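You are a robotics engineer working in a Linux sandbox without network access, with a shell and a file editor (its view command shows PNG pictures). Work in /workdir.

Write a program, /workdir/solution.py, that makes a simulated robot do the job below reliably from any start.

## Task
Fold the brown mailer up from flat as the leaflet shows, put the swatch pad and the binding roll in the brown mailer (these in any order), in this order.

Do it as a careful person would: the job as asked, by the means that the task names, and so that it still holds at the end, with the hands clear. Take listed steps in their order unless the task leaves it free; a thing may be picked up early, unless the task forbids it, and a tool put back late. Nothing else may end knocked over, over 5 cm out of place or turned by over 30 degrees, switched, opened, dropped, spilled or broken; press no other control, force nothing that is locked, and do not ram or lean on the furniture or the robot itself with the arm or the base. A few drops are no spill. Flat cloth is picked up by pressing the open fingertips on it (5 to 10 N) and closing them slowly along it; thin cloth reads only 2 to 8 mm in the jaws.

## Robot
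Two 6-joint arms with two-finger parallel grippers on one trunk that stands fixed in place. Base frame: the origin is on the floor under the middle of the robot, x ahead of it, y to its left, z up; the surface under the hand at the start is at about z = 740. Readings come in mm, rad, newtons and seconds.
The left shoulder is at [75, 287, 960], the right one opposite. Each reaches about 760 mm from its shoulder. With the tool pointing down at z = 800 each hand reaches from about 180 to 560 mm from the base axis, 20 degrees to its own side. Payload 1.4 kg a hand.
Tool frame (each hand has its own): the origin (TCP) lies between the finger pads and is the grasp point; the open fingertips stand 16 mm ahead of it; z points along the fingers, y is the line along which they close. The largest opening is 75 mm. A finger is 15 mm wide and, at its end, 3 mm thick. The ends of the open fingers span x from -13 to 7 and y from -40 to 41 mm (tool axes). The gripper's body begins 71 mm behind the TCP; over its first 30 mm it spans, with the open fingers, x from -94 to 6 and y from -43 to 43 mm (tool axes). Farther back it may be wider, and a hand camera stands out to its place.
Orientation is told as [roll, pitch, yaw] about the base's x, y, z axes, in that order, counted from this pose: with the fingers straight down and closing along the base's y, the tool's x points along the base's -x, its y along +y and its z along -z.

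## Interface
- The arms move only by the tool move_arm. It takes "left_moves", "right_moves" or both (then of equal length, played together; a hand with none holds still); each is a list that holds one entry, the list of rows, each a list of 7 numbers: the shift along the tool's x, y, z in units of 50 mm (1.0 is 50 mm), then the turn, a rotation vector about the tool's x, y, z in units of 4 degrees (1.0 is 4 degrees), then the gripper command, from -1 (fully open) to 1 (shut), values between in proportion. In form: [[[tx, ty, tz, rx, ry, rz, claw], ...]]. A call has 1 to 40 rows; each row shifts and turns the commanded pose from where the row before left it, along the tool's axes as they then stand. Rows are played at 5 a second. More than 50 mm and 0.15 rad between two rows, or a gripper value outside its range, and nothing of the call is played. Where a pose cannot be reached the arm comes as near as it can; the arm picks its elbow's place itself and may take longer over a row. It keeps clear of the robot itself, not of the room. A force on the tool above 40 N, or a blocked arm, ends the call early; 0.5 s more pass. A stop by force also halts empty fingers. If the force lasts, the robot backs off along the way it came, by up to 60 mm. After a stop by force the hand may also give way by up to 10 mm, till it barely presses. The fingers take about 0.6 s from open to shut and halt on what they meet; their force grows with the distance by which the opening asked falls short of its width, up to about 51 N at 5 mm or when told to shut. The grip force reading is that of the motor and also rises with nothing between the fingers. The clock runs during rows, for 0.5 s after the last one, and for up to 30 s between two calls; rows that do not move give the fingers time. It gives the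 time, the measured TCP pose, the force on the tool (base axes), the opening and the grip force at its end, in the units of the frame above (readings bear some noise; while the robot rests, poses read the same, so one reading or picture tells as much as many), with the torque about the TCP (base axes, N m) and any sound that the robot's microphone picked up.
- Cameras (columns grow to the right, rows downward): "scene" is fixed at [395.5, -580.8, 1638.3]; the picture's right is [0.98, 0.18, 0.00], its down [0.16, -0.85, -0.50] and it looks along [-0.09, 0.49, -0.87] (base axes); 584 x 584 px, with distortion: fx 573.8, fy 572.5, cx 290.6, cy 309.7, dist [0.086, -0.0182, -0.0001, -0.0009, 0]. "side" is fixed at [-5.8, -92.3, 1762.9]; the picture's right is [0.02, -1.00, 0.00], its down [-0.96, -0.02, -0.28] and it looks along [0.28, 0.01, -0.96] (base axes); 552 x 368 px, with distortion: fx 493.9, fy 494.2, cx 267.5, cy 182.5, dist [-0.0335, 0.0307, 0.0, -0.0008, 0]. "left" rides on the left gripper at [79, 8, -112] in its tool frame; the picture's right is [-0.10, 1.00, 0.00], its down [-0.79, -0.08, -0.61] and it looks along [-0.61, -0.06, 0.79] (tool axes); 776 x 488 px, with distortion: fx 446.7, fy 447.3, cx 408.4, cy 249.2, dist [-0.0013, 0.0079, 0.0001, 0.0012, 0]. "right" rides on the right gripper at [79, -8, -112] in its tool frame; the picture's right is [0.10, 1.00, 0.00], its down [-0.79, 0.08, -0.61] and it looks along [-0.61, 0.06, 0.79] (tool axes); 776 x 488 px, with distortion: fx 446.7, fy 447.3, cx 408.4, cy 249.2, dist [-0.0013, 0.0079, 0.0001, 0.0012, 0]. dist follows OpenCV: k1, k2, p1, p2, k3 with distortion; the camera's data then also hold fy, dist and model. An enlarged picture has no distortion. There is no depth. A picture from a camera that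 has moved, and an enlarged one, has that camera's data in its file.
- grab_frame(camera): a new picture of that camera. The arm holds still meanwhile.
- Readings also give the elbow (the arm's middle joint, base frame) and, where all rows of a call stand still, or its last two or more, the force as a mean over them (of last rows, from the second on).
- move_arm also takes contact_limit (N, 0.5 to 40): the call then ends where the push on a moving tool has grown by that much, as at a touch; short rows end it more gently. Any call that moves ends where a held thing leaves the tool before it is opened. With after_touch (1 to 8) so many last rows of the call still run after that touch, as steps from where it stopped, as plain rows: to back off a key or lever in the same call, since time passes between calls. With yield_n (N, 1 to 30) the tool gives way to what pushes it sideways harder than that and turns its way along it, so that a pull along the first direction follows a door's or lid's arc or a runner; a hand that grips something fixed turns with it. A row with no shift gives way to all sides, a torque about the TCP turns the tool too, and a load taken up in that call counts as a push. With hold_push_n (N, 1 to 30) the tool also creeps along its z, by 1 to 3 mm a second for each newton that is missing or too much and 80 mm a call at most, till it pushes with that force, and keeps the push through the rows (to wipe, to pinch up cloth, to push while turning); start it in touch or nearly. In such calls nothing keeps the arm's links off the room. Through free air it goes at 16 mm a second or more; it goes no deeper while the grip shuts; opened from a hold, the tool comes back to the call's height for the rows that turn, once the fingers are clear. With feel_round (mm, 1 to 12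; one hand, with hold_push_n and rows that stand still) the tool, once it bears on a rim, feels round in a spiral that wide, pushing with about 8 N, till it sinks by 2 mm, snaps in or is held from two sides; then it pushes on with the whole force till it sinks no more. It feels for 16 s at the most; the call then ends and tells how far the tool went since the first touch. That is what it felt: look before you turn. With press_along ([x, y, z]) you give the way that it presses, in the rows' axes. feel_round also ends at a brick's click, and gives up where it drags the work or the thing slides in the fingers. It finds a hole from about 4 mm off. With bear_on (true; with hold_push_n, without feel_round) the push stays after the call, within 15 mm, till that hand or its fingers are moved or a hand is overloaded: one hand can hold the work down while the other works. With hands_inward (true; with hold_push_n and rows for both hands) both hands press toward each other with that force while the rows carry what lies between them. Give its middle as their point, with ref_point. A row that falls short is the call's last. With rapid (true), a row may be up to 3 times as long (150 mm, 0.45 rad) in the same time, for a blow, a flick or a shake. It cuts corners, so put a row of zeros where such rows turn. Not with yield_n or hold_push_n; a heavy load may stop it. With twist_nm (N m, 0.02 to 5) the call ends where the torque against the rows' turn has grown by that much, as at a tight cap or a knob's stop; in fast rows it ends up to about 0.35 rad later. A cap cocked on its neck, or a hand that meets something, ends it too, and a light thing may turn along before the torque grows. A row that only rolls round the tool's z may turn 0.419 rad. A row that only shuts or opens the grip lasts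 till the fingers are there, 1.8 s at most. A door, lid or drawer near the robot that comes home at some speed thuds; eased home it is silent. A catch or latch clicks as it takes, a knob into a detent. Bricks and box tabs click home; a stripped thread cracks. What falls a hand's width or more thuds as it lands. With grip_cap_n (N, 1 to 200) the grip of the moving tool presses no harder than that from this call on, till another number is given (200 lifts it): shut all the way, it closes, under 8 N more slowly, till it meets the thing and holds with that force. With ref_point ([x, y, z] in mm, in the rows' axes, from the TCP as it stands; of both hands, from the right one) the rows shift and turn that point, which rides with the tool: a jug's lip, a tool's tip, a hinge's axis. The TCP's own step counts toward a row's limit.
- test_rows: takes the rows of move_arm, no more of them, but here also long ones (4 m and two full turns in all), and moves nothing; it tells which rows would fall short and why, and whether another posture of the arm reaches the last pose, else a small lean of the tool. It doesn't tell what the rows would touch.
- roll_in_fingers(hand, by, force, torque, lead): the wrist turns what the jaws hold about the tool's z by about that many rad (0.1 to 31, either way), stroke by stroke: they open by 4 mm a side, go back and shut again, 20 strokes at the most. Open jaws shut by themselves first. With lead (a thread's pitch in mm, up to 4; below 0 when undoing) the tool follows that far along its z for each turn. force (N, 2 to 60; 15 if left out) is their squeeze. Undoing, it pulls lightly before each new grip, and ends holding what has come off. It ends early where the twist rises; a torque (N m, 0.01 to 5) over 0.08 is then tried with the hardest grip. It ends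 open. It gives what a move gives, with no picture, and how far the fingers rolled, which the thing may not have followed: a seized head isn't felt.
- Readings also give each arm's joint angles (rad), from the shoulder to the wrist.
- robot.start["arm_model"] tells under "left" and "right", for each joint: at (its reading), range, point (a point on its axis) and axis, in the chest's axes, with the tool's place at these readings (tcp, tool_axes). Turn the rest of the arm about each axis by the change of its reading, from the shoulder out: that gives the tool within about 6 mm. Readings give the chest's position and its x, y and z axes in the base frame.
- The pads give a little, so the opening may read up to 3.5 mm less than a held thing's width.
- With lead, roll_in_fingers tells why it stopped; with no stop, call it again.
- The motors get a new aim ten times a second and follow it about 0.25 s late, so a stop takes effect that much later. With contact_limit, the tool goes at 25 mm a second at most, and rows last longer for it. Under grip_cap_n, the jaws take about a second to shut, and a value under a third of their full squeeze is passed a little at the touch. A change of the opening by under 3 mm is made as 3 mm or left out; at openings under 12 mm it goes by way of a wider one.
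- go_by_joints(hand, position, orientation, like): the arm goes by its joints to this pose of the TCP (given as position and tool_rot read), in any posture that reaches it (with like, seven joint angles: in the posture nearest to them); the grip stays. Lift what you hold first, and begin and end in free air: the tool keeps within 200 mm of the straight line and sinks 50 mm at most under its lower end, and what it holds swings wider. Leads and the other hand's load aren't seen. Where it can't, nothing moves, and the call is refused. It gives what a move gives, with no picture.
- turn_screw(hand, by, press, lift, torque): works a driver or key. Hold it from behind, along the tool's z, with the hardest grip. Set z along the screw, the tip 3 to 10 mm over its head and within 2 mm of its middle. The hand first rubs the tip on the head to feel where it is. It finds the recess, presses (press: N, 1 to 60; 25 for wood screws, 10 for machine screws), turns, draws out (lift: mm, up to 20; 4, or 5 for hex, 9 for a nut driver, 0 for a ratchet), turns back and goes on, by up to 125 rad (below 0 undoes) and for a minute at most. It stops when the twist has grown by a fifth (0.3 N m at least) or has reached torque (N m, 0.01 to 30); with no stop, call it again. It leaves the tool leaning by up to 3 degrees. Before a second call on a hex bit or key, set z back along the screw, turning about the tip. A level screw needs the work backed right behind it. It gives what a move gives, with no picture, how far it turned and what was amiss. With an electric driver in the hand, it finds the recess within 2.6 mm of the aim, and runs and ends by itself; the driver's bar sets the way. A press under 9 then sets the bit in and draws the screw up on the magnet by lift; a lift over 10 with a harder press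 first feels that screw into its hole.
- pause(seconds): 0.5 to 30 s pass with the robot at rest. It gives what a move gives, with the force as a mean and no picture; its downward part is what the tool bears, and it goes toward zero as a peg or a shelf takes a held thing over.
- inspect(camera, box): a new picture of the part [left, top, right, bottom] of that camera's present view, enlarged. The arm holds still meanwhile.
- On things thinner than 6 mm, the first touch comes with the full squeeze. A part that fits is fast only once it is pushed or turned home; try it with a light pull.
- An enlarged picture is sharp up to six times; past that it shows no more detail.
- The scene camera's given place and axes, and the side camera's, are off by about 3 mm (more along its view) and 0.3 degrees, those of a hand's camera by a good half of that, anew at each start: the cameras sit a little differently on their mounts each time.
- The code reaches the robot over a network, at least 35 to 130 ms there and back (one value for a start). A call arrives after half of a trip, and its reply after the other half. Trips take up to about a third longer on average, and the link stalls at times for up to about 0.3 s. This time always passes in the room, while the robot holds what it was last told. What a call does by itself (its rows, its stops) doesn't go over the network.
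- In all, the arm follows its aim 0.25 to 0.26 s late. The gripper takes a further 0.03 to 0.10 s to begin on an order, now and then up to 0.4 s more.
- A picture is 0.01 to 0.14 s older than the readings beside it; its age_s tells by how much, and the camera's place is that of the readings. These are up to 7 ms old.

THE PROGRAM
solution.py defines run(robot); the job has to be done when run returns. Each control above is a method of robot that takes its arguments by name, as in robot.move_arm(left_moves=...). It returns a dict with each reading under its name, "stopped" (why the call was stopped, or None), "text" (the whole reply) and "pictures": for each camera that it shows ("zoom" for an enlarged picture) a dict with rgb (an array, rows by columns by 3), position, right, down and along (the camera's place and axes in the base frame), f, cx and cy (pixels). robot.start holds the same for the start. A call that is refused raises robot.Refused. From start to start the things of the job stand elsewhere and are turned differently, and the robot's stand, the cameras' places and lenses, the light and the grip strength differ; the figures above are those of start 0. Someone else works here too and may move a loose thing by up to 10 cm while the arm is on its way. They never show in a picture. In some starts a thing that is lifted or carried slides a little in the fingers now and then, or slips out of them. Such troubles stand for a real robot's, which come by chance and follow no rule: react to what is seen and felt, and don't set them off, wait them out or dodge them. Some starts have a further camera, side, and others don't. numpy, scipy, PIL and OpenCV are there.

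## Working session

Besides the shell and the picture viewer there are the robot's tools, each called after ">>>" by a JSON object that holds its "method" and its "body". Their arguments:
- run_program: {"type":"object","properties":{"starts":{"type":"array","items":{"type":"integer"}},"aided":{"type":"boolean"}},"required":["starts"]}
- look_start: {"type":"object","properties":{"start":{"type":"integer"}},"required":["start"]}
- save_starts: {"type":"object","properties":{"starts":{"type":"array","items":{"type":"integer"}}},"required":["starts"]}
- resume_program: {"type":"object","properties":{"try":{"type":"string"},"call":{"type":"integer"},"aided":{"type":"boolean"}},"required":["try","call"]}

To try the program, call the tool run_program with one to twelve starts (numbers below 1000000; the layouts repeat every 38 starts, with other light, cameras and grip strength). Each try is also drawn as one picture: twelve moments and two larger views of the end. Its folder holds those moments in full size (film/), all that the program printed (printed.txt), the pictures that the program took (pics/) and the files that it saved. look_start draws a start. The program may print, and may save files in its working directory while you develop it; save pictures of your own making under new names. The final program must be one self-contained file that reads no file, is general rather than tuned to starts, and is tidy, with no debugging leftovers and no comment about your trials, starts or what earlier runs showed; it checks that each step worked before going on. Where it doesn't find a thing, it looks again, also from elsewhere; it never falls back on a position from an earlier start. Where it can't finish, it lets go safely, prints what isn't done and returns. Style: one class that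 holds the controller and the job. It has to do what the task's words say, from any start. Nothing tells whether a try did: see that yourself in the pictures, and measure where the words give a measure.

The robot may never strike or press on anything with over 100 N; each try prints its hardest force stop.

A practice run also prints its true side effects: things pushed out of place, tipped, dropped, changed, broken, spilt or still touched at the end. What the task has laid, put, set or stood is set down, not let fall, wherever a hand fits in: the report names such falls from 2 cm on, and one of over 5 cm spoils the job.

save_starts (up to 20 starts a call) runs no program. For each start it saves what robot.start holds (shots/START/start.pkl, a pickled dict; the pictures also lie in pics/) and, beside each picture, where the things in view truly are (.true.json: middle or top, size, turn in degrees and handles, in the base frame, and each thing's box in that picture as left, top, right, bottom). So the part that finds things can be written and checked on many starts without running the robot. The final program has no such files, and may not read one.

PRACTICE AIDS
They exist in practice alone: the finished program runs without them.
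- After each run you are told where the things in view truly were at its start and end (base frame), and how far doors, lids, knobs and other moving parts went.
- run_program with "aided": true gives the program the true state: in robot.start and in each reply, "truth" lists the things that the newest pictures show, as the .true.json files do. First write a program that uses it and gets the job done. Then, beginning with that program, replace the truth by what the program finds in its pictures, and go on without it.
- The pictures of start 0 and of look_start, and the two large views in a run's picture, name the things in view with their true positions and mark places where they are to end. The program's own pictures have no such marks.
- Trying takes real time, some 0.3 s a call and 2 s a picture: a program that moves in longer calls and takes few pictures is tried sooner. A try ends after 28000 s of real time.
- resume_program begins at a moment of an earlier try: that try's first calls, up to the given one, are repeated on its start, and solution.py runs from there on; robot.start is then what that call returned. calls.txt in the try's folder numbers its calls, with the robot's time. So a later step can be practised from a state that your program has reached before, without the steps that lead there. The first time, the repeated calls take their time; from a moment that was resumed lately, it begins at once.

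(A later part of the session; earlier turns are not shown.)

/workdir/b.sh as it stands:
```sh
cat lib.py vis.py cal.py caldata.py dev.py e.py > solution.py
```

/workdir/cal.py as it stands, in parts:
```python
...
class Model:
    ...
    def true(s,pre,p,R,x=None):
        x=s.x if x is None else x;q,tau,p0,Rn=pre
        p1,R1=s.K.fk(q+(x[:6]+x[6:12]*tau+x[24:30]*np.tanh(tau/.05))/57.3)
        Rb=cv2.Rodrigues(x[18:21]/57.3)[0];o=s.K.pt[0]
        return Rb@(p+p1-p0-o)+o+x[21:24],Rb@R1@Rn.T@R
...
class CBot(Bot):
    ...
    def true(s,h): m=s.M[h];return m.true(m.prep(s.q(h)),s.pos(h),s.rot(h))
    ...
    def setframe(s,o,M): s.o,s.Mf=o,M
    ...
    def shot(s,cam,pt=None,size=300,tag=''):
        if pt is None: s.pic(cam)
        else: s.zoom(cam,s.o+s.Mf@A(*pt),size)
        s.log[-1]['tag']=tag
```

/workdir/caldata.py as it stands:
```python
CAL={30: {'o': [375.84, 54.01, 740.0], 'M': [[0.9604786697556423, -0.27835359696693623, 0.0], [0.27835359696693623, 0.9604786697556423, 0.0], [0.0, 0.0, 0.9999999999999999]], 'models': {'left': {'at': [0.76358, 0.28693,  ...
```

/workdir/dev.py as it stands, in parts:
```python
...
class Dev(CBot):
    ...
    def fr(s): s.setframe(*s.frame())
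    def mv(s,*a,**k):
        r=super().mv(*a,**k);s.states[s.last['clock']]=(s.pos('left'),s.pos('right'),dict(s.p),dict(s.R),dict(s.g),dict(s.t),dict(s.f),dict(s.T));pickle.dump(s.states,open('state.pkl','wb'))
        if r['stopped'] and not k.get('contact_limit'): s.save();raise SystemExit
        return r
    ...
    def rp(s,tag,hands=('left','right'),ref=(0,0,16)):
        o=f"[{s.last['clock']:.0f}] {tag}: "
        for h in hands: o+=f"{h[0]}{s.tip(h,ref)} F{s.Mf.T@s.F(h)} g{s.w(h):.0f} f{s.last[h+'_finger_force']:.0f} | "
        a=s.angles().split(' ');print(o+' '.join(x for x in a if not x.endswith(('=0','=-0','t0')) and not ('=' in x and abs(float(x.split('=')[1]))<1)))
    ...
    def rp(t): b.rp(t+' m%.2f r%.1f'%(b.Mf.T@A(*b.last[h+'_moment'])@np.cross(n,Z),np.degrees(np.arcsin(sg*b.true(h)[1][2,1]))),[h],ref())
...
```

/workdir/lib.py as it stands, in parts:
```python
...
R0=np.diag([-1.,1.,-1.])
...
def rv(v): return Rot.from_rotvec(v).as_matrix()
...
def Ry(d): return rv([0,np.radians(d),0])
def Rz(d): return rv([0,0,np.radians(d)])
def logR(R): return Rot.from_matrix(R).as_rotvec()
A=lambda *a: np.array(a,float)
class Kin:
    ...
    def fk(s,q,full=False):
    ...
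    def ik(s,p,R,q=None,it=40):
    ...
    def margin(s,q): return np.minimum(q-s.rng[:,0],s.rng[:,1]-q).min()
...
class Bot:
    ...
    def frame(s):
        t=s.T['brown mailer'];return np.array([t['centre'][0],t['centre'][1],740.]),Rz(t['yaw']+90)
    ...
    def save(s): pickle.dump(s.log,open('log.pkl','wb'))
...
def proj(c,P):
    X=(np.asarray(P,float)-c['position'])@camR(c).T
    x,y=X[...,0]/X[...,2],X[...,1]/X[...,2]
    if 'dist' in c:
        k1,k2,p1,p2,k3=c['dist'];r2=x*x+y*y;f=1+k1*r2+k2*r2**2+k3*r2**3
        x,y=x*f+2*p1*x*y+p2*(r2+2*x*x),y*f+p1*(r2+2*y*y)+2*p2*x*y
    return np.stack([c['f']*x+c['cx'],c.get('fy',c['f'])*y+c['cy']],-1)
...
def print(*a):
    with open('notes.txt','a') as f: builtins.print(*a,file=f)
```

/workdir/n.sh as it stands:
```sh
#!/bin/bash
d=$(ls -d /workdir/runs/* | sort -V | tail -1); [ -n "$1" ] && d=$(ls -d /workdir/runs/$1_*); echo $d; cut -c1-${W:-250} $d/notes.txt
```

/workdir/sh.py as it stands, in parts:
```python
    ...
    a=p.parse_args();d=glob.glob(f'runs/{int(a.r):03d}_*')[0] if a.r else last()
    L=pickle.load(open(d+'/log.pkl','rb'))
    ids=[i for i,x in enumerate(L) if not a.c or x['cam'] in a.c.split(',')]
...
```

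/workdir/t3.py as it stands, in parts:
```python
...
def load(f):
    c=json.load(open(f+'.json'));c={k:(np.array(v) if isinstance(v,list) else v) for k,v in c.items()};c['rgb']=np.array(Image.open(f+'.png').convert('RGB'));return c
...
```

```bash
cd /workdir && cat t8.py | head -30; cat > t9.py <<'E'
import json,glob,pickle,numpy as np
L={}
for k in range(38):
    T={}
    for f in glob.glob(f'shots/{k}/pics/*.true.json'):
        d=json.load(open(f))
        for t in (d if isinstance(d,list) else d['things']): T[t['name']]=t
    m=T['brown mailer'];yaw=(m['yaw']+90+180)%360-180;c=np.array(m['centre'][:2]);a=np.radians(yaw);R=np.array([[np.cos(a),-np.sin(a)],[np.sin(a),np.cos(a)]])
    g=lambda n:(T[n]['centre'][:2]+[T[n]['yaw']]) if n in T else None
    L[k]=dict(M=[*c,yaw],pad=g('swatch pad'),roll=g('binding roll'),tray=g('tray'))
    print(k,[int(x) for x in L[k]['M']],'edge',L[k]['tray'] and int(L[k]['tray'][0]-189),'ty',L[k]['tray'] and int(L[k]['tray'][1]),'pad',L[k]['pad'] and [int(x) for x in L[k]['pad']],'roll',L[k]['roll'] and [int(x) for x in L[k]['roll'][:2]],[n for n in T if not n.startswith('brown') and n not in('swatch pad','binding roll','tray')] or '')
pickle.dump(L,open('layouts.pkl','wb'))
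E
python3 t9.py; python3 -c "
import pickle,numpy as np
s=pickle.load(open('/workdir/shots/30/start.pkl','rb'));m=s['arm_model']['left']
from lib import *
K=Kin(m);p,R,P,W=K.fk(np.zeros(6)+[0,0,1.57,0,1.57,0],True)
import builtins;builtins.print(p,R,P,W,K.rng,sep='\n')"
```

```text
exec(open('lib.py').read().split('import builtins')[0]);exec(open('caldata.py').read())
K=Kin(CAL[30]['models']['left'])
def ok(r,z,t,side=0,yaw=0):
    R=Ry(-t)@Rx(side)@Rz(yaw)@R0;p=A(60+r,300,740+z)-R@A(0,0,16)
    best=9e9
    for q0 in (A(0,1,1.2,.9,1.57,0),A(0,.4,2,.5,1.57,0)):
        q,e=K.ik(p,R,q0,60);best=min(best,e if K.margin(q)>0.03 or q[2]<0.1 and K.margin(q)>=0 else 99)
    return best<1
for z in (3,60,120):
  for t in (-55,-50,-45,-40,-35,-30,-15,0,15,30,45,60):
    rs=[r for r in range(100,760,10) if ok(r,z,t)]
    print('z',z,'tilt out',t,(rs[0],rs[-1]) if rs else None, end=' | ')
    rs=[r for r in range(100,760,10) if ok(r,z,t,0,180)] if 0 else []
  print()
for s in (30,45,60):
  for yaw in (0,90,-90):
    rs=[r for r in range(100,760,10) if ok(r,3,0,s,yaw)];print('side',s,'yaw',yaw,(rs[0],rs[-1]) if rs else None,end=' | ')
print()
for t in (-50,-45,-40,-35,0,30):
    rs=[r for r in range(100,760,10) if ok(r,3,t,0,90)];print('yaw90 t',t,(rs[0],rs[-1]) if rs else None,end=' | ')
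0 [264, 113, -7] edge 100 ty -385 pad [365, -191, 107] roll [259, -192] 
1 [464, 191, 23] edge 300 ty -335 pad [602, -92, 32] roll [468, -134] ['cloth', 'green tag']
2 [390, 191, -22] edge 200 ty -385 pad [408, -158, 127] roll [303, -205] ['green tag']
3 [420, 154, 12] edge 250 ty -335 pad [478, -136, 47] roll [319, -153] 
4 [436, 159, 5] edge 200 ty -335 pad [369, -126, 169] roll [261, -79] ['green tag', 'cloth', 'red tag']
5 [385, 141, 4] edge None ty None pad [573, -130, -44] roll [434, -136] 
6 [307, 126, 6] edge 200 ty -335 pad [514, -92, 66] roll [327, -151] ['green tag', 'cloth']
7 [434, 243, 45] edge 200 ty -235 pad [412, -35, -41] roll [292, -22] ['cloth', 'green tag']
8 [382, 163, -20] edge None ty None pad [409, -99, -134] roll [238, -174] 
9 [453, 128, 35] edge 200 ty -385 pad [482, -185, -57] roll [350, -105] 
10 [393, 134, -6] edge None ty None pad [577, -110, -12] roll [474, -136] 
11 [285, 270, -3] edge 150 ty -235 pad [414, 10, 32] roll [278, -19] ['green tag', 'cloth', 'red tag']
12 [407, 208, -9] edge 200 ty -285 pad [334, -90, -18] roll [503, -10] ['cloth', 'green tag']
13 [398, 75, -13] edge None ty None pad [533, -195, 109] roll [318, -220] 
14 [280, 227, 10] edge None ty None pad [390, -61, 25] roll [257, -72] 
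15 [401, 201, -27] edge 200 ty -335 pad [448, -61, 120] roll [345, -84] 
16 [325, 179, -7] edge 200 ty -285 pad [448, -40, 0] roll [338, -111] ['cloth']
17 [307, 242, -8] edge 200 ty -285 pad [428, 17, 171] roll [340, -98] 
18 [275, 106, -2] edge None ty None pad [390, -148, -125] roll [200, -192] 
19 [344, 91, 23] edge 200 ty -385 pad [493, -185, 88] roll [295, -209] 
20 [426, 260, 20] edge 300 ty -235 pad [574, -34, 54] roll [428, -23] ['cloth']
21 [375, 282, 25] edge 250 ty -235 pad [553, -21, -98] roll [444, -37] 
22 [412, 184, 6] edge 300 ty -335 pad [564, -143, 28] roll [433, -139] ['cloth', 'green tag']
23 [436, 136, -20] edge 200 ty -385 pad [355, -170, -24] roll [480, -109] ['green tag']
24 [385, 244, -18] edge 250 ty -285 pad [462, -73, -173] roll [313, -58] ['green tag', 'cloth', 'red tag']
25 [410, 125, 12] edge None ty None pad [557, -105, 164] roll [386, -208] 
26 [389, 250, -12] edge 150 ty -285 pad [423, -47, -12] roll [305, -24] ['green tag']
27 [285, 271, 21] edge None ty None pad [368, -37, -30] roll [224, 48] 
28 [342, 189, 25] edge 100 ty -335 pad [400, -65, 21] roll [240, -64] ['green tag']
29 [265, 85, -13] edge None ty None pad [379, -179, 152] roll [239, -208] 
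30 [376, 54, 16] edge 200 ty -435 pad [343, -251, 157] roll [516, -200] 
31 [422, -22, 20] edge 200 ty -435 pad [375, -246, -159] roll [254, -223] ['door lever']
32 [431, 223, 8] edge 250 ty -285 pad [384, -93, -40] roll [534, -68] ['cloth', 'green tag', 'red tag', 'keeper bar']
33 [336, 229, 26] edge 200 ty -285 pad [467, -79, -155] roll [314, -44] ['green tag']
34 [424, 209, 36] edge 250 ty -335 pad [333, -49, -80] roll [424, -36] ['green tag', 'cloth']
35 [397, 164, -20] edge 200 ty -335 pad [499, -118, -173] roll [378, -111] 
36 [214, 140, 11] edge 100 ty -385 pad [375, -80, -64] roll [256, -136] ['green tag']
37 [415, 170, 19] edge 150 ty -335 pad [465, -104, 13] roll [300, -123] ['green tag']
[ 565.2  300.  1240.5]
[[ 0.  0.  1.]
 [ 0.  1. -0.]
 [-1.  0.  0.]]
[[  60.   300.   919.1]
 [  79.9  300.   960. ]
 [  80.   300.  1224. ]
 [ 324.9  300.  1284.2]
 [ 398.8  300.  1323.8]
 [ 434.2  300.  1284.3]]
[[ 0.  0. -1.]
 [-0.  1.  0.]
 [-0.  1. -0.]
 [-0.  1. -0.]
 [-0. -0.  1.]
 [-1.  0. -0.]]
[[-2.6  3. ]
 [-1.5  2.1]
 [ 0.   3.1]
 [-1.5  1.5]
 [ 0.   3.1]
 [-2.1  2.1]]
```

```bash
cd /workdir && cat > t10.py <<'E'
exec(open('lib.py').read().split('import builtins')[0]);exec(open('caldata.py').read())
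Z=A(0,0,1.)
def ori(y,roll=0,n=None,lean=0):
    y=A(*y);R=np.array([np.cross(y,-Z),y,-Z]).T@Ry(-lean)
    return R if n is None else rv(np.radians(roll)*np.cross(A(*n),Z))@R
K=Kin(CAL[30]['models']['right'])
def ok(p,R):
    az=np.arctan2(p[1]+300,p[0]-60)
    for q0 in (A(az,1,1.2,.9,1.57,0),):
        q,e=K.ik(p,R,q0,60)
        if e<1 and K.margin(q)>0.05 and q[2]>0.3: return True
    return False
for yaw in (-20,0,20,40):
  for lean in (25,35,45,55):
    o=[]
    for x in (330,380,435):
        ym=None
        for y in range(100,400,10):
            M=Rz(yaw);R=M@ori((0,1,0),0,None,lean);p=A(x,y,740)+M@A(0,-100,10)-R@A(0,0,16)
            if ok(p,R): ym=y
            else: break
        o.append(ym)
    print('yaw',yaw,'lean',lean,o)
E
python3 t10.py
```

```text
yaw -20 lean 25 [270, 250, 220]
yaw -20 lean 35 [270, 260, 230]
yaw -20 lean 45 [270, 260, 240]
yaw -20 lean 55 [260, 250, 240]
yaw 0 lean 25 [290, 270, 230]
yaw 0 lean 35 [310, 290, 270]
yaw 0 lean 45 [330, 310, 290]
yaw 0 lean 55 [340, 330, 310]
yaw 20 lean 25 [290, 260, 220]
yaw 20 lean 35 [330, 300, 270]
yaw 20 lean 45 [360, 340, 310]
yaw 20 lean 55 [390, 370, 340]
yaw 40 lean 25 [270, 230, 180]
yaw 40 lean 35 [320, 290, 240]
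yaw 40 lean 45 [360, 330, 300]
yaw 40 lean 55 [390, 370, 340]
```

```bash
cd /workdir && cat > e.py <<'E'
def run(robot):
    b=Dev(robot,30);h='left';n=(0,1,0);R=ori(n,0,n,10)
    try:
        def D(p,N,yaw=0,g=75): return {h:((*p,2.8),Rz(yaw)@R,g,(0,0,16),(0,0,-N))}
        b.mv([{h:((0,0,60),R,75)},{h:((0,0,8),R,75)},dict(D((0,0),0),v=4),D((0,0),8)],v=30);b.rp('down',[h])
        b.mv(D((-30,0),8),v=5);b.rp('u-30',[h])
        b.mv(D((-30,30),8),v=5);b.rp('v+30',[h])
        b.mv(D((-30,30),8,-15),w=.03);b.rp('yaw-15',[h])
        b.mv(D((0,30),8,-15),v=5);b.rp('u+30',[h])
        b.mv(D((0,30),4,-15),v=5);b.mv(D((0,0),4,-15),v=5);b.rp('v-30 4N',[h])
        b.mv({h:((0,0,60),R,0)});b.fr();b.rp('up',[h])
        def T(yaw,N,z=2.8,t=(0,0)): return {k:(Rz(yaw)@A(0,s*95,z)+A(*t,0),Rz(yaw)@ori(n,-25*s,n,10),0,(0,0,16),(0,0,-N)) for k,s in(('left',1),('right',-1))}
        b.mv([T(0,0,60),T(0,0,8),dict(T(0,0),v=4),T(0,8)],v=30);b.rp('two')
        b.mv([T(a,8) for a in (-5,-10,-15)],v=4);b.rp('yaw-15')
        b.mv([T(-15,8,t=(30,20))],v=4);b.rp('shift')
        b.mv([T(-15,0,60,t=(30,20))]);b.rp('up')
    except SystemExit: pass
    b.save()
E
sh b.sh
```

```text
(no output)
```

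>>> {"method": "run_program", "body": {"starts": [30], "aided": true}}

```text
start 30: the program ran to its end; ended at 25 s after 12 calls; force stops 0; side effects: none; picture: runs/056_start30/film.png
truly, at the start (base frame, mm): brown mailer middle [376.0, 54.0, 741.0], turned -74.0 degrees; swatch pad middle [343.0, -251.0, 752.0], turned 157.0 degrees; brown mailer inside top [379.0, 55.0, 743.0], turned -74.0 degrees; binding roll middle [516.0, -200.0, 756.0], turned 172.0 degrees; brown mailer front wall middle [287.0, 28.0, 741.0], turned to 0.0 degrees (shut 90.0, open 0.0); brown mailer right front ear middle [323.0, -95.0, 741.0], turned to -0.0 degrees (shut 90.0, open 0.0); brown mailer right inner wall middle [430.0, -135.0, 741.0], turned to 0.0 degrees (shut 90.0, open 0.0); brown mailer right wall top middle [422.0, -104.0, 741.0], turned to 0.0 degrees (shut 90.0, open 0.0); brown mailer left front ear middle [252.0, 152.0, 741.0], turned to -0.0 degrees (shut 90.0, open 0.0); brown mailer right outer wall middle [413.0, -73.0, 741.0], turned to 0.0 degrees (shut 90.0, open 0.0); brown mailer left outer wall middle [339.0, 181.0, 741.0], turned to 0.0 degrees (shut 90.0, open 0.0); brown mailer left wall top middle [330.0, 212.0, 741.0], turned to 0.0 degrees (shut 90.0, open 0.0); brown mailer left inner wall middle [321.0, 243.0, 741.0], turned to 0.0 degrees (shut 90.0, open 0.0); brown mailer back wall middle [465.0, 80.0, 741.0], turned to -0.0 degrees (shut 90.0, open 0.0); tray middle [389.0, -435.0, 767.0], turned -90.0 degrees; brown mailer right back ear middle [500.0, -44.0, 741.0], turned to 0.0 degrees (shut 90.0, open 0.0)
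truly, at the end (base frame, mm): brown mailer middle [381.0, 80.0, 742.0], turned -80.0 degrees; swatch pad middle [343.0, -251.0, 752.0], turned 157.0 degrees; brown mailer inside top [385.0, 80.0, 743.0], turned -80.0 degrees; binding roll middle [516.0, -200.0, 756.0], turned 172.0 degrees; brown mailer right outer wall middle [404.0, -51.0, 742.0], turned to 0.0 degrees (shut 90.0, open 0.0); brown mailer left outer wall middle [359.0, 210.0, 742.0], turned to 0.0 degrees (shut 90.0, open 0.0); brown mailer left wall top middle [353.0, 242.0, 742.0], turned to 0.0 degrees (shut 90.0, open 0.0); brown mailer left back ear middle [450.0, 222.0, 742.0], turned to 0.0 degrees (shut 90.0, open 0.0); brown mailer right wall top middle [409.0, -83.0, 742.0], turned to 0.0 degrees (shut 90.0, open 0.0); brown mailer left inner wall middle [348.0, 273.0, 742.0], turned to 0.0 degrees (shut 90.0, open 0.0); brown mailer right front ear middle [313.0, -63.0, 742.0], turned to 0.0 degrees (shut 90.0, open 0.0); brown mailer right back ear middle [494.0, -31.0, 742.0], turned to 0.2 degrees (shut 90.0, open 0.0); brown mailer right inner wall middle [415.0, -114.0, 742.0], turned to -0.0 degrees (shut 90.0, open 0.0); brown mailer left front ear middle [269.0, 191.0, 742.0], turned to 0.0 degrees (shut 90.0, open 0.0); brown mailer back wall middle [473.0, 96.0, 742.0], turned to -0.0 degrees (shut 90.0, open 0.0); brown mailer front wall middle [290.0, 64.0, 742.0], turned to 0.1 degrees (shut 90.0, open 0.0)
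truly, parts that move: brown mailer front wall turns from 90 (shut) to 0 (open) degrees: 0 at the start, 0 to 0.1 on the way, 0.1 at the end; brown mailer right front ear turns from 90 (shut) to 0 (open) degrees: -0 at the start, -0 to -0 on the way, 0 at the end; brown mailer right inner wall turns from 90 (shut) to 0 (open) degrees: 0 at the start, 0 to 0 on the way, -0 at the end; brown mailer right wall top turns from 90 (shut) to 0 (open) degrees: 0 at the start, 0 to 0 on the way, 0 at the end; brown mailer left front ear turns from 90 (shut) to 0 (open) degrees: -0 at the start, -0 to -0 on the way, 0 at the end; brown mailer right outer wall turns from 90 (shut) to 0 (open) degrees: 0 at the start, 0 to 0.1 on the way, 0 at the end; brown mailer left outer wall turns from 90 (shut) to 0 (open) degrees: 0 at the start, 0 to 0.1 on the way, 0 at the end; brown mailer left wall top turns from 90 (shut) to 0 (open) degrees: 0 at the start, 0 to 0 on the way, 0 at the end
```

```bash
cd /workdir && W=200 ./n.sh
```

```text
/workdir/runs/056_start30
[3] down: l[-1.6  0.5  1.9] F[-0.7  1.6  7.8] g75 f0 | M[376, 54, 741] y-74
[5] u-30: l[-12.1  -1.1   2.2] F[ 4.3 -0.6 10.4] g75 f0 | M[372, 52, 741] y-74
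[7] v+30: l[-15.1  10.7   4.6] F[ 1.8 -3.8 10.6] g74 f0 | M[366, 56, 741] y-74
[9] yaw-15: l[-24.3  13.6   4.1] F[ 0.6 -4.  12.6] g74 f0 | M[365, 57, 741] y-74
[11] u+30: l[-13.4  22.4   3.2] F[-2.9 -2.8 11.9] g74 f0 | M[369, 66, 741] y-74
[14] v-30 4N: l[-9.7 13.2  2.7] F[-0.4  5.8 10.1] g75 f0 | M[374, 63, 741] y-74
[15] up: l[ -2.4 -10.2  58.1] F[ 1.1 -1.3 -0.9] g0 f41 | M[374, 64, 742] y-74
[18] two: l[ 0.1 96.4  1.2] F[ 0.   1.9 11.5] g0 f42 | r[ -1.2 -95.8   1.9] F[-2.1 -1.9 10.9] g0 f42 | M[374, 64, 741] y-74
[21] yaw-15: l[ 3.6 95.6  1.1] F[-4.9  1.1  8. ] g0 f42 | r[ -7.  -95.8   3.6] F[ 3.4 -2.9  9.6] g0 f42 | M[374, 64, 741] y-75
[24] shift: l[ 42.2 113.1   1.6] F[-2.6  0.   6.6] g0 f42 | r[ -1.5 -81.7   1.7] F[-3.  -8.3 19.4] g0 f42 | M[381, 78, 741] y-80
[25] up: l[ 54.1 113.2  59. ] F[ 1.  -0.3 -1.1] g0 f42 | r[  5.6 -72.2  58. ] F[ 0.4 -0.9 -0.6] g0 f42 | M[381, 80, 742] y-80
```

```bash
cd /workdir && cat > e.py <<'E'
def run(robot):
    b=Dev(robot,30);n=(0,1,0)
    try:
        def P(yaw,t,s): return Rz(yaw)@A(0,s*150,2.8)+A(*t,0)
        def T(yaw,N,z=0,t=(0,0),prev=None):
            o={}
            for k,s in(('left',1),('right',-1)):
                p=P(yaw,t,s);f=A(0,0,-N)
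                if prev: d=p-P(*prev,s);f=f+.5*N*d/np.linalg.norm(d)
                o[k]=(p+z*Z,Rz(yaw)@ori(n,-10*s,n,10),0,(0,0,16),f)
            return o
        b.mv([T(0,0,60),T(0,0,8),dict(T(0,0),v=4),T(0,7)],v=30);b.rp('two');pv=(0,(0,0))
        for yaw,t in [(-10,(0,0)),(-20,(0,0)),(-20,(-25,0)),(-20,(-50,0)),(-20,(-50,25)),(-20,(-50,50)),(-20,(-20,50)),(-20,(10,50)),(-10,(10,50)),(0,(10,50))]:
            b.mv([dict(T(pv[0],7,0,pv[1],(2*pv[0]-yaw,2*A(*pv[1])-t)),n=2),T(yaw,7,0,t,pv)],v=5);pv=(yaw,t)
            o,M=b.frame();b.rp(f'{yaw} {t} -> {np.degrees(logR(b.Mf.T@M))[2]:.0f} {(b.Mf.T@(o-b.o))[:2]}')
        b.mv([T(yaw,3,0,t),T(yaw,0,60,t=t)]);b.rp('up')
    except SystemExit: pass
    b.save()
E
sh b.sh
```

```text
(no output)
```

>>> {"method": "run_program", "body": {"starts": [30], "aided": true}}

```text
start 30: the program ran to its end; ended at 27 s after 12 calls; force stops 0; side effects: none; picture: runs/057_start30/film.png
truly, at the start (base frame, mm): brown mailer middle [376.0, 54.0, 741.0], turned -74.0 degrees; swatch pad middle [343.0, -251.0, 752.0], turned 157.0 degrees; brown mailer inside top [379.0, 55.0, 743.0], turned -74.0 degrees; binding roll middle [516.0, -200.0, 756.0], turned 172.0 degrees; brown mailer front wall middle [287.0, 28.0, 741.0], turned to 0.0 degrees (shut 90.0, open 0.0); brown mailer right front ear middle [323.0, -95.0, 741.0], turned to -0.0 degrees (shut 90.0, open 0.0); brown mailer right inner wall middle [430.0, -135.0, 741.0], turned to 0.0 degrees (shut 90.0, open 0.0); brown mailer right wall top middle [422.0, -104.0, 741.0], turned to 0.0 degrees (shut 90.0, open 0.0); brown mailer left front ear middle [252.0, 152.0, 741.0], turned to -0.0 degrees (shut 90.0, open 0.0); brown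 mailer right outer wall middle [413.0, -73.0, 741.0], turned to 0.0 degrees (shut 90.0, open 0.0); brown mailer left outer wall middle [339.0, 181.0, 741.0], turned to 0.0 degrees (shut 90.0, open 0.0); brown mailer left wall top middle [330.0, 212.0, 741.0], turned to 0.0 degrees (shut 90.0, open 0.0); brown mailer left inner wall middle [321.0, 243.0, 741.0], turned to 0.0 degrees (shut 90.0, open 0.0); brown mailer back wall middle [465.0, 80.0, 741.0], turned to -0.0 degrees (shut 90.0, open 0.0); tray middle [389.0, -435.0, 767.0], turned -90.0 degrees; brown mailer right back ear middle [500.0, -44.0, 741.0], turned to 0.0 degrees (shut 90.0, open 0.0)
truly, at the end (base frame, mm): brown mailer middle [364.0, 101.0, 742.0], turned -78.0 degrees; swatch pad middle [343.0, -251.0, 752.0], turned 157.0 degrees; brown mailer inside top [368.0, 102.0, 743.0], turned -78.0 degrees; binding roll middle [516.0, -200.0, 756.0], turned 172.0 degrees; brown mailer right wall top middle [399.0, -60.0, 742.0], turned to 0.8 degrees (shut 90.0, open 0.0); brown mailer right outer wall middle [392.0, -29.0, 742.0], turned to -0.0 degrees (shut 90.0, open 0.0); brown mailer left wall top middle [329.0, 262.0, 742.0], turned to 0.5 degrees (shut 90.0, open 0.0); brown mailer left outer wall middle [336.0, 230.0, 742.0], turned to -0.0 degrees (shut 90.0, open 0.0); brown mailer right inner wall middle [406.0, -91.0, 742.0], turned to -0.0 degrees (shut 90.0, open 0.0); brown mailer left inner wall middle [322.0, 293.0, 742.0], turned to -0.0 degrees (shut 90.0, open 0.0); brown mailer right back ear middle [481.0, -5.0, 742.0], turned to 0.0 degrees (shut 90.0, open 0.0); brown mailer left front ear middle [247.0, 207.0, 742.0], turned to 0.0 degrees (shut 90.0, open 0.0); brown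 mailer left back ear middle [426.0, 246.0, 742.0], turned to 0.0 degrees (shut 90.0, open 0.0); brown mailer right front ear middle [302.0, -44.0, 742.0], turned to 0.0 degrees (shut 90.0, open 0.0); brown mailer back wall middle [455.0, 121.0, 742.0], turned to -0.0 degrees (shut 90.0, open 0.0); brown mailer right lid wing middle [570.0, 30.0, 742.0], turned to 0.0 degrees (shut 90.0, open 0.0)
truly, parts that move: brown mailer front wall turns from 90 (shut) to 0 (open) degrees: 0 at the start, 0 to 0.1 on the way, 0.1 at the end; brown mailer right front ear turns from 90 (shut) to 0 (open) degrees: -0 at the start, -0 to -0 on the way, 0 at the end; brown mailer right inner wall turns from 90 (shut) to 0 (open) degrees: 0 at the start, 0 to 0 on the way, -0 at the end; brown mailer right wall top turns from 90 (shut) to 0 (open) degrees: 0 at the start, 0 to 0.8 on the way, 0.8 at the end; brown mailer left front ear turns from 90 (shut) to 0 (open) degrees: -0 at the start, -0 to -0 on the way, 0 at the end; brown mailer right outer wall turns from 90 (shut) to 0 (open) degrees: 0 at the start, -0.1 to 0 on the way, -0 at the end; brown mailer left outer wall turns from 90 (shut) to 0 (open) degrees: 0 at the start, -0.1 to 0 on the way, -0 at the end; brown mailer left wall top turns from 90 (shut) to 0 (open) degrees: 0 at the start, 0 to 0.5 on the way, 0.5 at the end
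```

```bash
cd /workdir && W=200 ./n.sh
```

```text
/workdir/runs/057_start30
[3] two: l[  0.2 151.    1.9] F[0.1 0.4 7.4] g0 f42 | r[  -0.6 -151.3    2.4] F[ 2.1 -0.6 11.8] g0 f42 | M[376, 54, 741] y-74
[6] -10 (0, 0) -> -4 [1.2 0.7]: l[ 15.1 151.9   1.9] F[-5.8  2.8  8.3] g0 f42 | r[ -14.  -149.5    2.6] F[ 5.1 -2.8 13.3] g0 f42 | M[377, 55, 741] y-78
[8] -20 (0, 0) -> -13 [0.6 1.9]: l[ 40.5 147.9   1.9] F[-6.6  2.3  9. ] g0 f42 | r[ -39.3 -144.3    3.1] F[ 3.9 -3.2 13.2] g0 f42 | M[376, 56, 741] y-87
[10] -20 (-25, 0) -> -16 [-13.    1.7]: l[ 29.2 145.    1.7] F[ 5.3  2.9 11.8] g0 f42 | r[ -60.8 -142.6    3.4] F[ 5.5 -2.9 11.8] g0 f41 | M[363, 52, 741] y-90
[12] -20 (-50, 0) -> -17 [-37.8   2.5]: l[  5.6 144.    2. ] F[5.9 1.6 7.5] g0 f41 | r[ -88.8 -141.9    3.9] F[ 4.7 -1.8 11.3] g0 f42 | M[339, 46, 741] y-91
[14] -20 (-50, 25) -> -17 [-41.1  20.1]: l[  5.5 165.1   2. ] F[ 2.1 -3.5  5.9] g0 f41 | r[ -91.1 -121.5    3.7] F[ 0.7 -6.9 17.4] g0 f41 | M[331, 62, 741] y-91
[16] -20 (-50, 50) -> -17 [-43.6  43.7]: l[  3.8 189.8   1.9] F[ 0.4 -3.9  6.4] g0 f41 | r[-93.6 -97.9   3.5] F[ 0.  -6.  16.3] g0 f42 | M[322, 84, 741] y-91
[18] -20 (-20, 50) -> -20 [-32.6  45.8]: l[ 28.9 190.2   2.4] F[-4.4 -1.1  6. ] g0 f42 | r[-84.8 -97.5   2.6] F[-6.3 -3.3 16.2] g0 f42 | M[332, 89, 741] y-94
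[21] -20 (10, 50) -> -21 [-6.8 48.8]: l[ 60.1 192.1   2.1] F[-4.6  1.3  6.3] g0 f42 | r[-61.5 -94.1   2.1] F[-7.4 -2.1 13.7] g0 f42 | M[356, 99, 742] y-95
[23] -10 (10, 50) -> -14 [-0.8 48.1]: l[ 44.  197.7   1.8] F[2.6 0.6 9.7] g0 f42 | r[ -37.1 -100.1    1.8] F[-7.4 -0.5 12.2] g0 f42 | M[362, 100, 742] y-88
[25] 0 (10, 50) -> -4 [ 1.4 48.5]: l[ 14.8 203.    2. ] F[3.8 0.6 6.1] g0 f41 | r[  -8.2 -104.2    1.4] F[-6.3 -0.7 13. ] g0 f42 | M[364, 101, 741] y-78
[27] up: l[  9.4 200.1  62.8] F[ 0.5 -0.4 -0.4] g0 f42 | r[   9.2 -100.1   60.7] F[ 3.6  1.8 -0.5] g0 f42 | M[364, 101, 742] y-78
```

```bash
cd /workdir && W=170 ./n.sh 028 | head -14; W=170 ./n.sh 027 | head -12; for r in 048 049 050; do W=170 ./n.sh $r | head -14; done;  sed -n '/^def run/,$p' runs/049_*/solution.py
```

```text
/workdir/runs/028_start30
resumed /workdir/runs/027_start30/state.pkl 20.5
cycle 3.6 15.409911226545269
[22] down r-2: r[  48.7 -113.9   -3.2] F[ 0.4 -0.2 24.5] g73 f0 | M[376, 55, 742] y-74 B=3.6 lid=-1
[24] shut r-2: r[  47.5 -113.7   -3.7] F[ 1.4  0.9 25.5] g70 f14 | M[377, 55, 742] y-74 B=3.9 lid=-1
[25] 10/16 g71 r8: r[  40.9 -112.7   -4.7] F[ 2.6 -1.9 26.3] g69 f16 | M[376, 55, 742] y-74 B=18.9 lid=-1
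[27] 20/29 g69 r19: r[  44.9 -112.7   -3.7] F[ 5.7 -0.2 22.1] g62 f9 | M[376, 55, 742] y-74 B=31.3 lid=-1
[29] 30/42 g68 r30: r[  51.1 -113.    -3.3] F[ 7.   0.8 17. ] g52 f5 | M[371, 52, 742] y-73 Rbe=3.4 B=36.4
[30] 40/54 g66 r39: r[  48.1 -112.9   -3.4] F[ 8.7  0.9 17.9] g51 f16 | M[368, 51, 742] y-73 Rbe=3.3 B=45.6
[31] 50/66 g63 r48: r[  42.5 -113.6   -7. ] F[ 7.7  1.4 18.8] g51 f16 | M[365, 49, 742] y-73 Rbe=3.4 B=54.4
/workdir/runs/027_start30
[7] down r-2: r[  47.3 -114.1   -2.9] F[-0.2 -1.2 23.7] g75 f0 | M[376, 54, 742] y-74
[8] shut r-2: r[  47.7 -113.3   -3.1] F[ 0.1 -1.1 24.5] g71 f21 | M[376, 54, 742] y-74
[9] 3/4 g71 r2: r[  44.6 -113.4   -3.4] F[ 3.1 -1.6 24.2] g71 f20 | M[376, 54, 742] y-74 Rbe=3.3 B=6
[11] 10/13 g70 r9: r[  47.  -113.    -3.2] F[ 5.6 -1.1 23.1] g64 f12 | M[376, 54, 742] y-74 Rbe=11.1 B=13.7
[12] 18/23 g70 r17: r[  45.6 -113.3   -3.5] F[ 6.5 -0.5 22. ] g64 f9 | M[376, 54, 741] y-74 Rbe=13.5 B=22.8
[14] 26/33 g69 r25: r[  45.3 -113.2   -3.6] F[ 4.5 -0.  23.1] g59 f0 | M[376, 54, 742] y-74 B=3.4 lid=-1
[15] 34/43 g68 r32: r[  43.1 -113.2   -5.9] F[ 4.1 -2.1 23.2] g59 f0 | M[376, 54, 742] y-74 B=3.4 lid=-1
[16] 42/52 g66 r40: r[  42.1 -113.3   -7.1] F[ 3.5 -1.4 20.9] g54 f0 | M[376, 54, 742] y-74 B=3.4 lid=-1
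[17] 50/62 g64 r48: r[  41.3 -112.9   -7.7] F[ 1.  -1.6 24.4] g54 f0 | M[376, 54, 742] y-74 B=3.4 lid=-1
[20] back: r[  48.5 -112.3    7.6] F[-1.7  0.1  0.1] g73 f0 | M[377, 55, 742] y-74 B=3.6 lid=-1
/workdir/runs/048_start30
resumed /workdir/runs/047_start30/state.pkl 41.1
[42] arc0: l[  0.3 223.1   0.6] F[ 1.   5.3 -0.2] g75 f0 | M[375, 54, 741] y-74 F=24
[43] arc5: l[  0.4 223.   10.6] F[-0.3  2.8 -1.1] g75 f0 | M[375, 54, 741] y-74 LI=1.5 LT=1.8 LO=3.4 F=24
[44] arc12: l[  0.3 220.8  24.9] F[ 0.3  2.6 -1.9] g75 f0 | M[375, 54, 741] y-74 LI=4.5 LT=5 LO=7.3 F=24
[46] arc20: l[  1.9 209.4  42.7] F[ 1.1  0.4 -0.9] g75 f0 | M[375, 54, 741] y-74 F=24
[48] arc35: l[  1.8 194.7  70. ] F[-0.1  0.  -0.3] g75 f0 | M[375, 54, 741] y-74 F=24
[50] arc50: l[  1.7 175.3  92.8] F[ 0.6  0.6 -0.1] g75 f0 | M[375, 54, 741] y-74 F=24
[56] back: l[ -0.8 214.1  20. ] F[ 0.5  0.2 -0.5] g75 f0 | M[375, 54, 741] y-74 F=24
/workdir/runs/049_start30
resumed /workdir/runs/047_start30/state.pkl 41.1
[42] arc0: l[  0.3 222.4   0.8] F[-1.9  8.2  0.3] g75 f0 | M[375, 54, 741] y-74 F=24
[43] arc10: l[  0.2 222.3   9.5] F[-0.3  5.3 -0.8] g75 f0 | M[375, 54, 741] y-74 LI=1.7 LT=2 LO=2.6 F=24
[44] arc20: l[  0.3 221.1  18.6] F[ 0.4  5.8 -1.6] g75 f0 | M[375, 54, 741] y-74 LI=4.7 LT=5 LO=4 F=24
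[46] arc30: l[  0.1 218.   28.1] F[1.  6.5 0. ] g75 f0 | M[375, 54, 741] y-74 LI=8.4 LT=8.9 LO=5 F=24
[52] held: l[  0.1 218.   28.2] F[-0.3  6.2 -0.5] g75 f1 | M[375, 54, 741] y-74 LI=8.5 LT=9 LO=5 F=24
[55] back: l[ -0.2 235.6   4.6] F[0.5 0.3 1.6] g75 f0 | M[375, 54, 741] y-74 F=24
[57] under: l[ -0.4 223.7  -0.1] F[2.3 6.7 7.3] g75 f0 | M[375, 54, 741] y-74 F=24
[58] (208, 14): l[ -0.4 222.5   8.2] F[ 0.8  5.3 -1.9] g75 f0 | M[375, 54, 741] y-74 LI=1.5 LT=1.7 LO=2.2 F=24
[60] (182, 45): l[ -1.4 208.6  37.4] F[ 0.8 11.1  4.9] g75 f0 | M[375, 54, 741] y-74 LI=24.6 LT=14.7 F=24
[62] (160, 58): l[ -1.8 163.8  57.6] F[-0.   1.7  2.2] g75 f0 | M[375, 54, 741] y-74 LI=85.7 LT=8.7 F=24
/workdir/runs/050_start30
resumed /workdir/runs/049_start30/state.pkl 60.2
[63] back: l[ -0.5 236.7   3.9] F[-2.1  0.5  0.5] g75 f0 | M[375, 54, 741] y-74 LI=8 F=24
[65] under: l[ -1.  219.9   0.1] F[-0.5  3.4  3.5] g75 f0 | M[375, 54, 741] y-74 LI=8 F=24
[66] (208, 14): l[ -0.8 213.9  11.9] F[ 0.8  2.1 -0.6] g75 f0 | M[375, 54, 741] y-74 LI=12.3 LT=4.1 LO=4.4 F=24
[68] (182, 45): l[ -2.1 191.6  40.3] F[0.7 4.1 1.1] g75 f0 | M[375, 54, 741] y-74 LI=36.4 LT=15.1 LO=4.9 F=24
[70] (160, 58): l[ -2.4 168.3  53.9] F[0.4 3.4 1.3] g75 f0 | M[375, 54, 741] y-74 LI=35.7 LT=12 LO=26.1 F=24
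[72] (125, 80): l[ -1.7 128.8  77.3] F[-1.5  1.8 -0.4] g72 f1 | M[375, 54, 741] y-74 LI=23 LT=6.5 LO=64.7 F=24
[73] (100, 97): l[ -0.3 101.3  94.8] F[ 0.2  1.1 -0.6] g60 f0 | M[375, 54, 741] y-74 LI=22.3 LT=5.8 LO=82.3 F=24
[75] (80, 92): l[-0.6 80.8 91.5] F[0.6 1.5 2.3] g54 f0 | M[375, 54, 741] y-74 LI=23 LT=6 LO=94.8 F=24
[76] (68, 80): l[-0.3 66.9 80.3] F[-1.4  1.4  0.9] g51 f0 | M[375, 54, 741] y-74 LI=23.1 LT=6 LO=106.5 F=24
[77] (62, 68): l[-0.1 60.  70. ] F[-0.8  0.9  2.1] g51 f0 | M[375, 54, 741] y-74 LI=22.7 LT=5.7 LO=115.9 F=24
[80] (62, 68): l[ 1.  42.7 82.2] F[-1.2 -2.7  8.2] g28 f9 | M[375, 54, 741] y-74 LI=13.1 LT=1.6 LO=120.9 F=24
[81] (62, 68): l[-0.2 46.3 73. ] F[ 1.1 -4.4  8.8] g19 f13 | M[375, 54, 741] y-74 LI=47.6 LT=16 LO=102.5 F=24
def run(robot):
    b=Dev(robot,30,'047');h='left';n=(0,1,0);O=lambda x,l=0:ori(n,x,n,l)
    try:
        ref=(0,37.5,16)
        def arc(a,r,F,roll): c,s=D2(a);return {h:((0,165+r*c,.5+r*s),O(roll),75,ref,(0,-F*c,-F*s)),'v':4}
        for a in (0,10,20,30):
            b.mv(arc(a,60,7,-20));b.rp(f'arc{a}',[h],ref)
        b.upd(robot.pause(seconds=6));b.rp('held',[h],ref)
        b.mv([arc(20,60,4,-20),arc(15,70,0,-20),arc(3,70,0,-30)]);b.rp('back',[h],ref)
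        b.mv([{h:((0,232,1),O(-30),75,ref),'v':4},{h:((0,216,1.5),O(-30),75,ref),'v':4}]);b.rp('under',[h],ref)
        for p in [(208,14),(182,45),(160,58)]:
            b.mv({h:((0,*p),O(-30),75,ref),'v':6});b.rp(f'{p}',[h],ref)
        if b.ang('left outer wall')<20: raise SystemExit
        rollchain(b,h,1,O);R=O(0)
        r=b.mv({h:((0,100,30),R,0),'n':2},grip_cap_n=10);b.rp('cap',[h]);snd(r)
        for z,f in ((24,10),(16,12)):
            r=b.mv({h:((0,100,z),R,0,(0,0,16),(0,0,-f)),'n':3});b.rp(f'push{z}',[h]);snd(r)
        b.shot(h)
        r=b.mv([{h:(None,None,0),'n':2},{h:(None,None,40),'n':2},{h:((0,100,110),None,None)}]);b.rp('up',[h]);snd(r);b.shot('scene',(-20,100,40),260);b.shot(h)
    except SystemExit: pass
    b.save()
```

```bash
cd /workdir && cat > e.py <<'E'
def run(robot):
    b=Dev(robot,30);h='left';b.setframe(A(0,0,740.),np.eye(3))
    try:
        for R in (Ry(-75)@R0,Ry(-75)@Rz(90)@R0):
            b.mv({h:((620,60,260),R,0)},v=40);b.mv({h:(None,None,0),'n':3})
            p,Rt=b.true(h);b.shot('side',p-b.o-Rt[:,2]*120,520);b.log[-1]['pose']=(p,Rt,b.q(h));b.shot('side',p-b.o-Rt[:,2]*40,200);b.log[-1]['pose']=(p,Rt,b.q(h))
    except SystemExit: pass
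    b.save()
E
sh b.sh
```

```text
(no output)
```

>>> {"method": "run_program", "body": {"starts": [30], "aided": true}}

```text
start 30: the program ran to its end; ended at 9 s after 8 calls; force stops 0; side effects: none; picture: runs/058_start30/film.png
truly, at the start (base frame, mm): brown mailer middle [376.0, 54.0, 741.0], turned -74.0 degrees; swatch pad middle [343.0, -251.0, 752.0], turned 157.0 degrees; brown mailer inside top [379.0, 55.0, 743.0], turned -74.0 degrees; binding roll middle [516.0, -200.0, 756.0], turned 172.0 degrees; brown mailer front wall middle [287.0, 28.0, 741.0], turned to 0.0 degrees (shut 90.0, open 0.0); brown mailer right front ear middle [323.0, -95.0, 741.0], turned to -0.0 degrees (shut 90.0, open 0.0); brown mailer right inner wall middle [430.0, -135.0, 741.0], turned to 0.0 degrees (shut 90.0, open 0.0); brown mailer right wall top middle [422.0, -104.0, 741.0], turned to 0.0 degrees (shut 90.0, open 0.0); brown mailer left front ear middle [252.0, 152.0, 741.0], turned to -0.0 degrees (shut 90.0, open 0.0); brown mailer right outer wall middle [413.0, -73.0, 741.0], turned to 0.0 degrees (shut 90.0, open 0.0); brown mailer left outer wall middle [339.0, 181.0, 741.0], turned to 0.0 degrees (shut 90.0, open 0.0); brown mailer left wall top middle [330.0, 212.0, 741.0], turned to 0.0 degrees (shut 90.0, open 0.0); brown mailer left inner wall middle [321.0, 243.0, 741.0], turned to 0.0 degrees (shut 90.0, open 0.0); brown mailer back wall middle [465.0, 80.0, 741.0], turned to -0.0 degrees (shut 90.0, open 0.0); tray middle [389.0, -435.0, 767.0], turned -90.0 degrees; brown mailer right back ear middle [500.0, -44.0, 741.0], turned to 0.0 degrees (shut 90.0, open 0.0)
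truly, at the end (base frame, mm): brown mailer middle [376.0, 54.0, 741.0], turned -74.0 degrees; swatch pad middle [343.0, -251.0, 752.0], turned 157.0 degrees; brown mailer inside top [379.0, 55.0, 743.0], turned -74.0 degrees; binding roll middle [516.0, -200.0, 756.0], turned 172.0 degrees; brown mailer right front ear middle [323.0, -95.0, 741.0], turned to -0.0 degrees (shut 90.0, open 0.0); brown mailer right inner wall middle [430.0, -135.0, 741.0], turned to 0.0 degrees (shut 90.0, open 0.0); brown mailer right wall top middle [422.0, -104.0, 741.0], turned to 0.0 degrees (shut 90.0, open 0.0); brown mailer right outer wall middle [413.0, -73.0, 741.0], turned to 0.0 degrees (shut 90.0, open 0.0); brown mailer right lid wing middle [586.0, -3.0, 741.0], turned to 0.0 degrees (shut 90.0, open 0.0); brown mailer lid middle [553.0, 105.0, 741.0], turned to -0.0 degrees (shut 90.0, open 0.0); brown mailer tuck flap middle [637.0, 130.0, 741.0], turned to -0.0 degrees (shut 90.0, open 0.0); brown mailer back wall middle [465.0, 80.0, 741.0], turned to -0.0 degrees (shut 90.0, open 0.0); brown mailer right back ear middle [500.0, -44.0, 741.0], turned to 0.0 degrees (shut 90.0, open 0.0); tray middle [389.0, -435.0, 767.0], turned -90.0 degrees; brown mailer left lid wing middle [523.0, 215.0, 741.0], turned to 0.0 degrees (shut 90.0, open 0.0); brown mailer front wall middle [287.0, 28.0, 741.0], turned to 0.0 degrees (shut 90.0, open 0.0)
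truly, parts that move: brown mailer front wall turns from 90 (shut) to 0 (open) degrees: 0 at the start, 0 to 0 on the way, 0 at the end; brown mailer right front ear turns from 90 (shut) to 0 (open) degrees: -0 at the start, -0 to -0 on the way, -0 at the end; brown mailer right inner wall turns from 90 (shut) to 0 (open) degrees: 0 at the start, 0 to 0 on the way, 0 at the end; brown mailer right wall top turns from 90 (shut) to 0 (open) degrees: 0 at the start, 0 to 0 on the way, 0 at the end; brown mailer left front ear turns from 90 (shut) to 0 (open) degrees: -0 at the start, -0 to -0 on the way, -0 at the end; brown mailer right outer wall turns from 90 (shut) to 0 (open) degrees: 0 at the start, 0 to 0 on the way, 0 at the end; brown mailer left outer wall turns from 90 (shut) to 0 (open) degrees: 0 at the start, 0 to 0 on the way, 0 at the end; brown mailer left wall top turns from 90 (shut) to 0 (open) degrees: 0 at the start, 0 to 0 on the way, 0 at the end
```

```bash
cd /workdir && cat > t11.py <<'E'
exec(open('lib.py').read().split('import builtins')[0])
import glob
from PIL import Image
L=pickle.load(open(sorted(glob.glob('runs/*'))[-1]+'/log.pkl','rb'));out=[]
for i,x in enumerate(L):
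    c=x['pic'];p,R,q=x['pose'];sc=3.0 if i%2==0 else 7.5
    a=np.arange(-40 if i%2==0 else -10,330 if i%2==0 else 130,1/sc*1.5);t=np.arange(-135,135,1/sc*1.5) if i%2==0 else np.arange(-105 if i>1 else -52,3+(0 if i>1 else 49)+(10 if i>1 else 0),1/sc*1.5)
    S,Tt=np.meshgrid(a,t);ax=R[:,1] if i<2 else R[:,0]
    P=p+(16-S)[...,None]*R[:,2]+Tt[...,None]*ax
    uv=proj(c,P).astype(np.float32);im=cv2.remap(c['rgb'],uv[...,0],uv[...,1],cv2.INTER_CUBIC);im=(255*(im/255.)**.6).astype('uint8')
    st=50 if i%2==0 else 20
    for v in range(-100,340,st):
        j=int(np.argmin(abs(a-v)));k=int(np.argmin(abs(t-v)))
        if abs(a[j]-v)<1: im[::3,j]=(255,0,0);cv2.putText(im,str(v),(j+2,12),0,.4,(255,0,0))
        if abs(t[k]-v)<1: im[k,::3]=(255,0,0);cv2.putText(im,str(v),(2,k-2),0,.4,(255,0,0))
    o=np.zeros((600,740,3),'uint8');o[:im.shape[0],:im.shape[1]]=im[:600,:740];out.append(o)
Image.fromarray(np.vstack([np.hstack(out[:2]),np.hstack(out[2:])])).save('v/a.png')
E
python3 t11.py; ./n.sh
```

```text
/workdir/runs/058_start30cut: /workdir/runs/058_start30/notes.txt: No such file or directory
```

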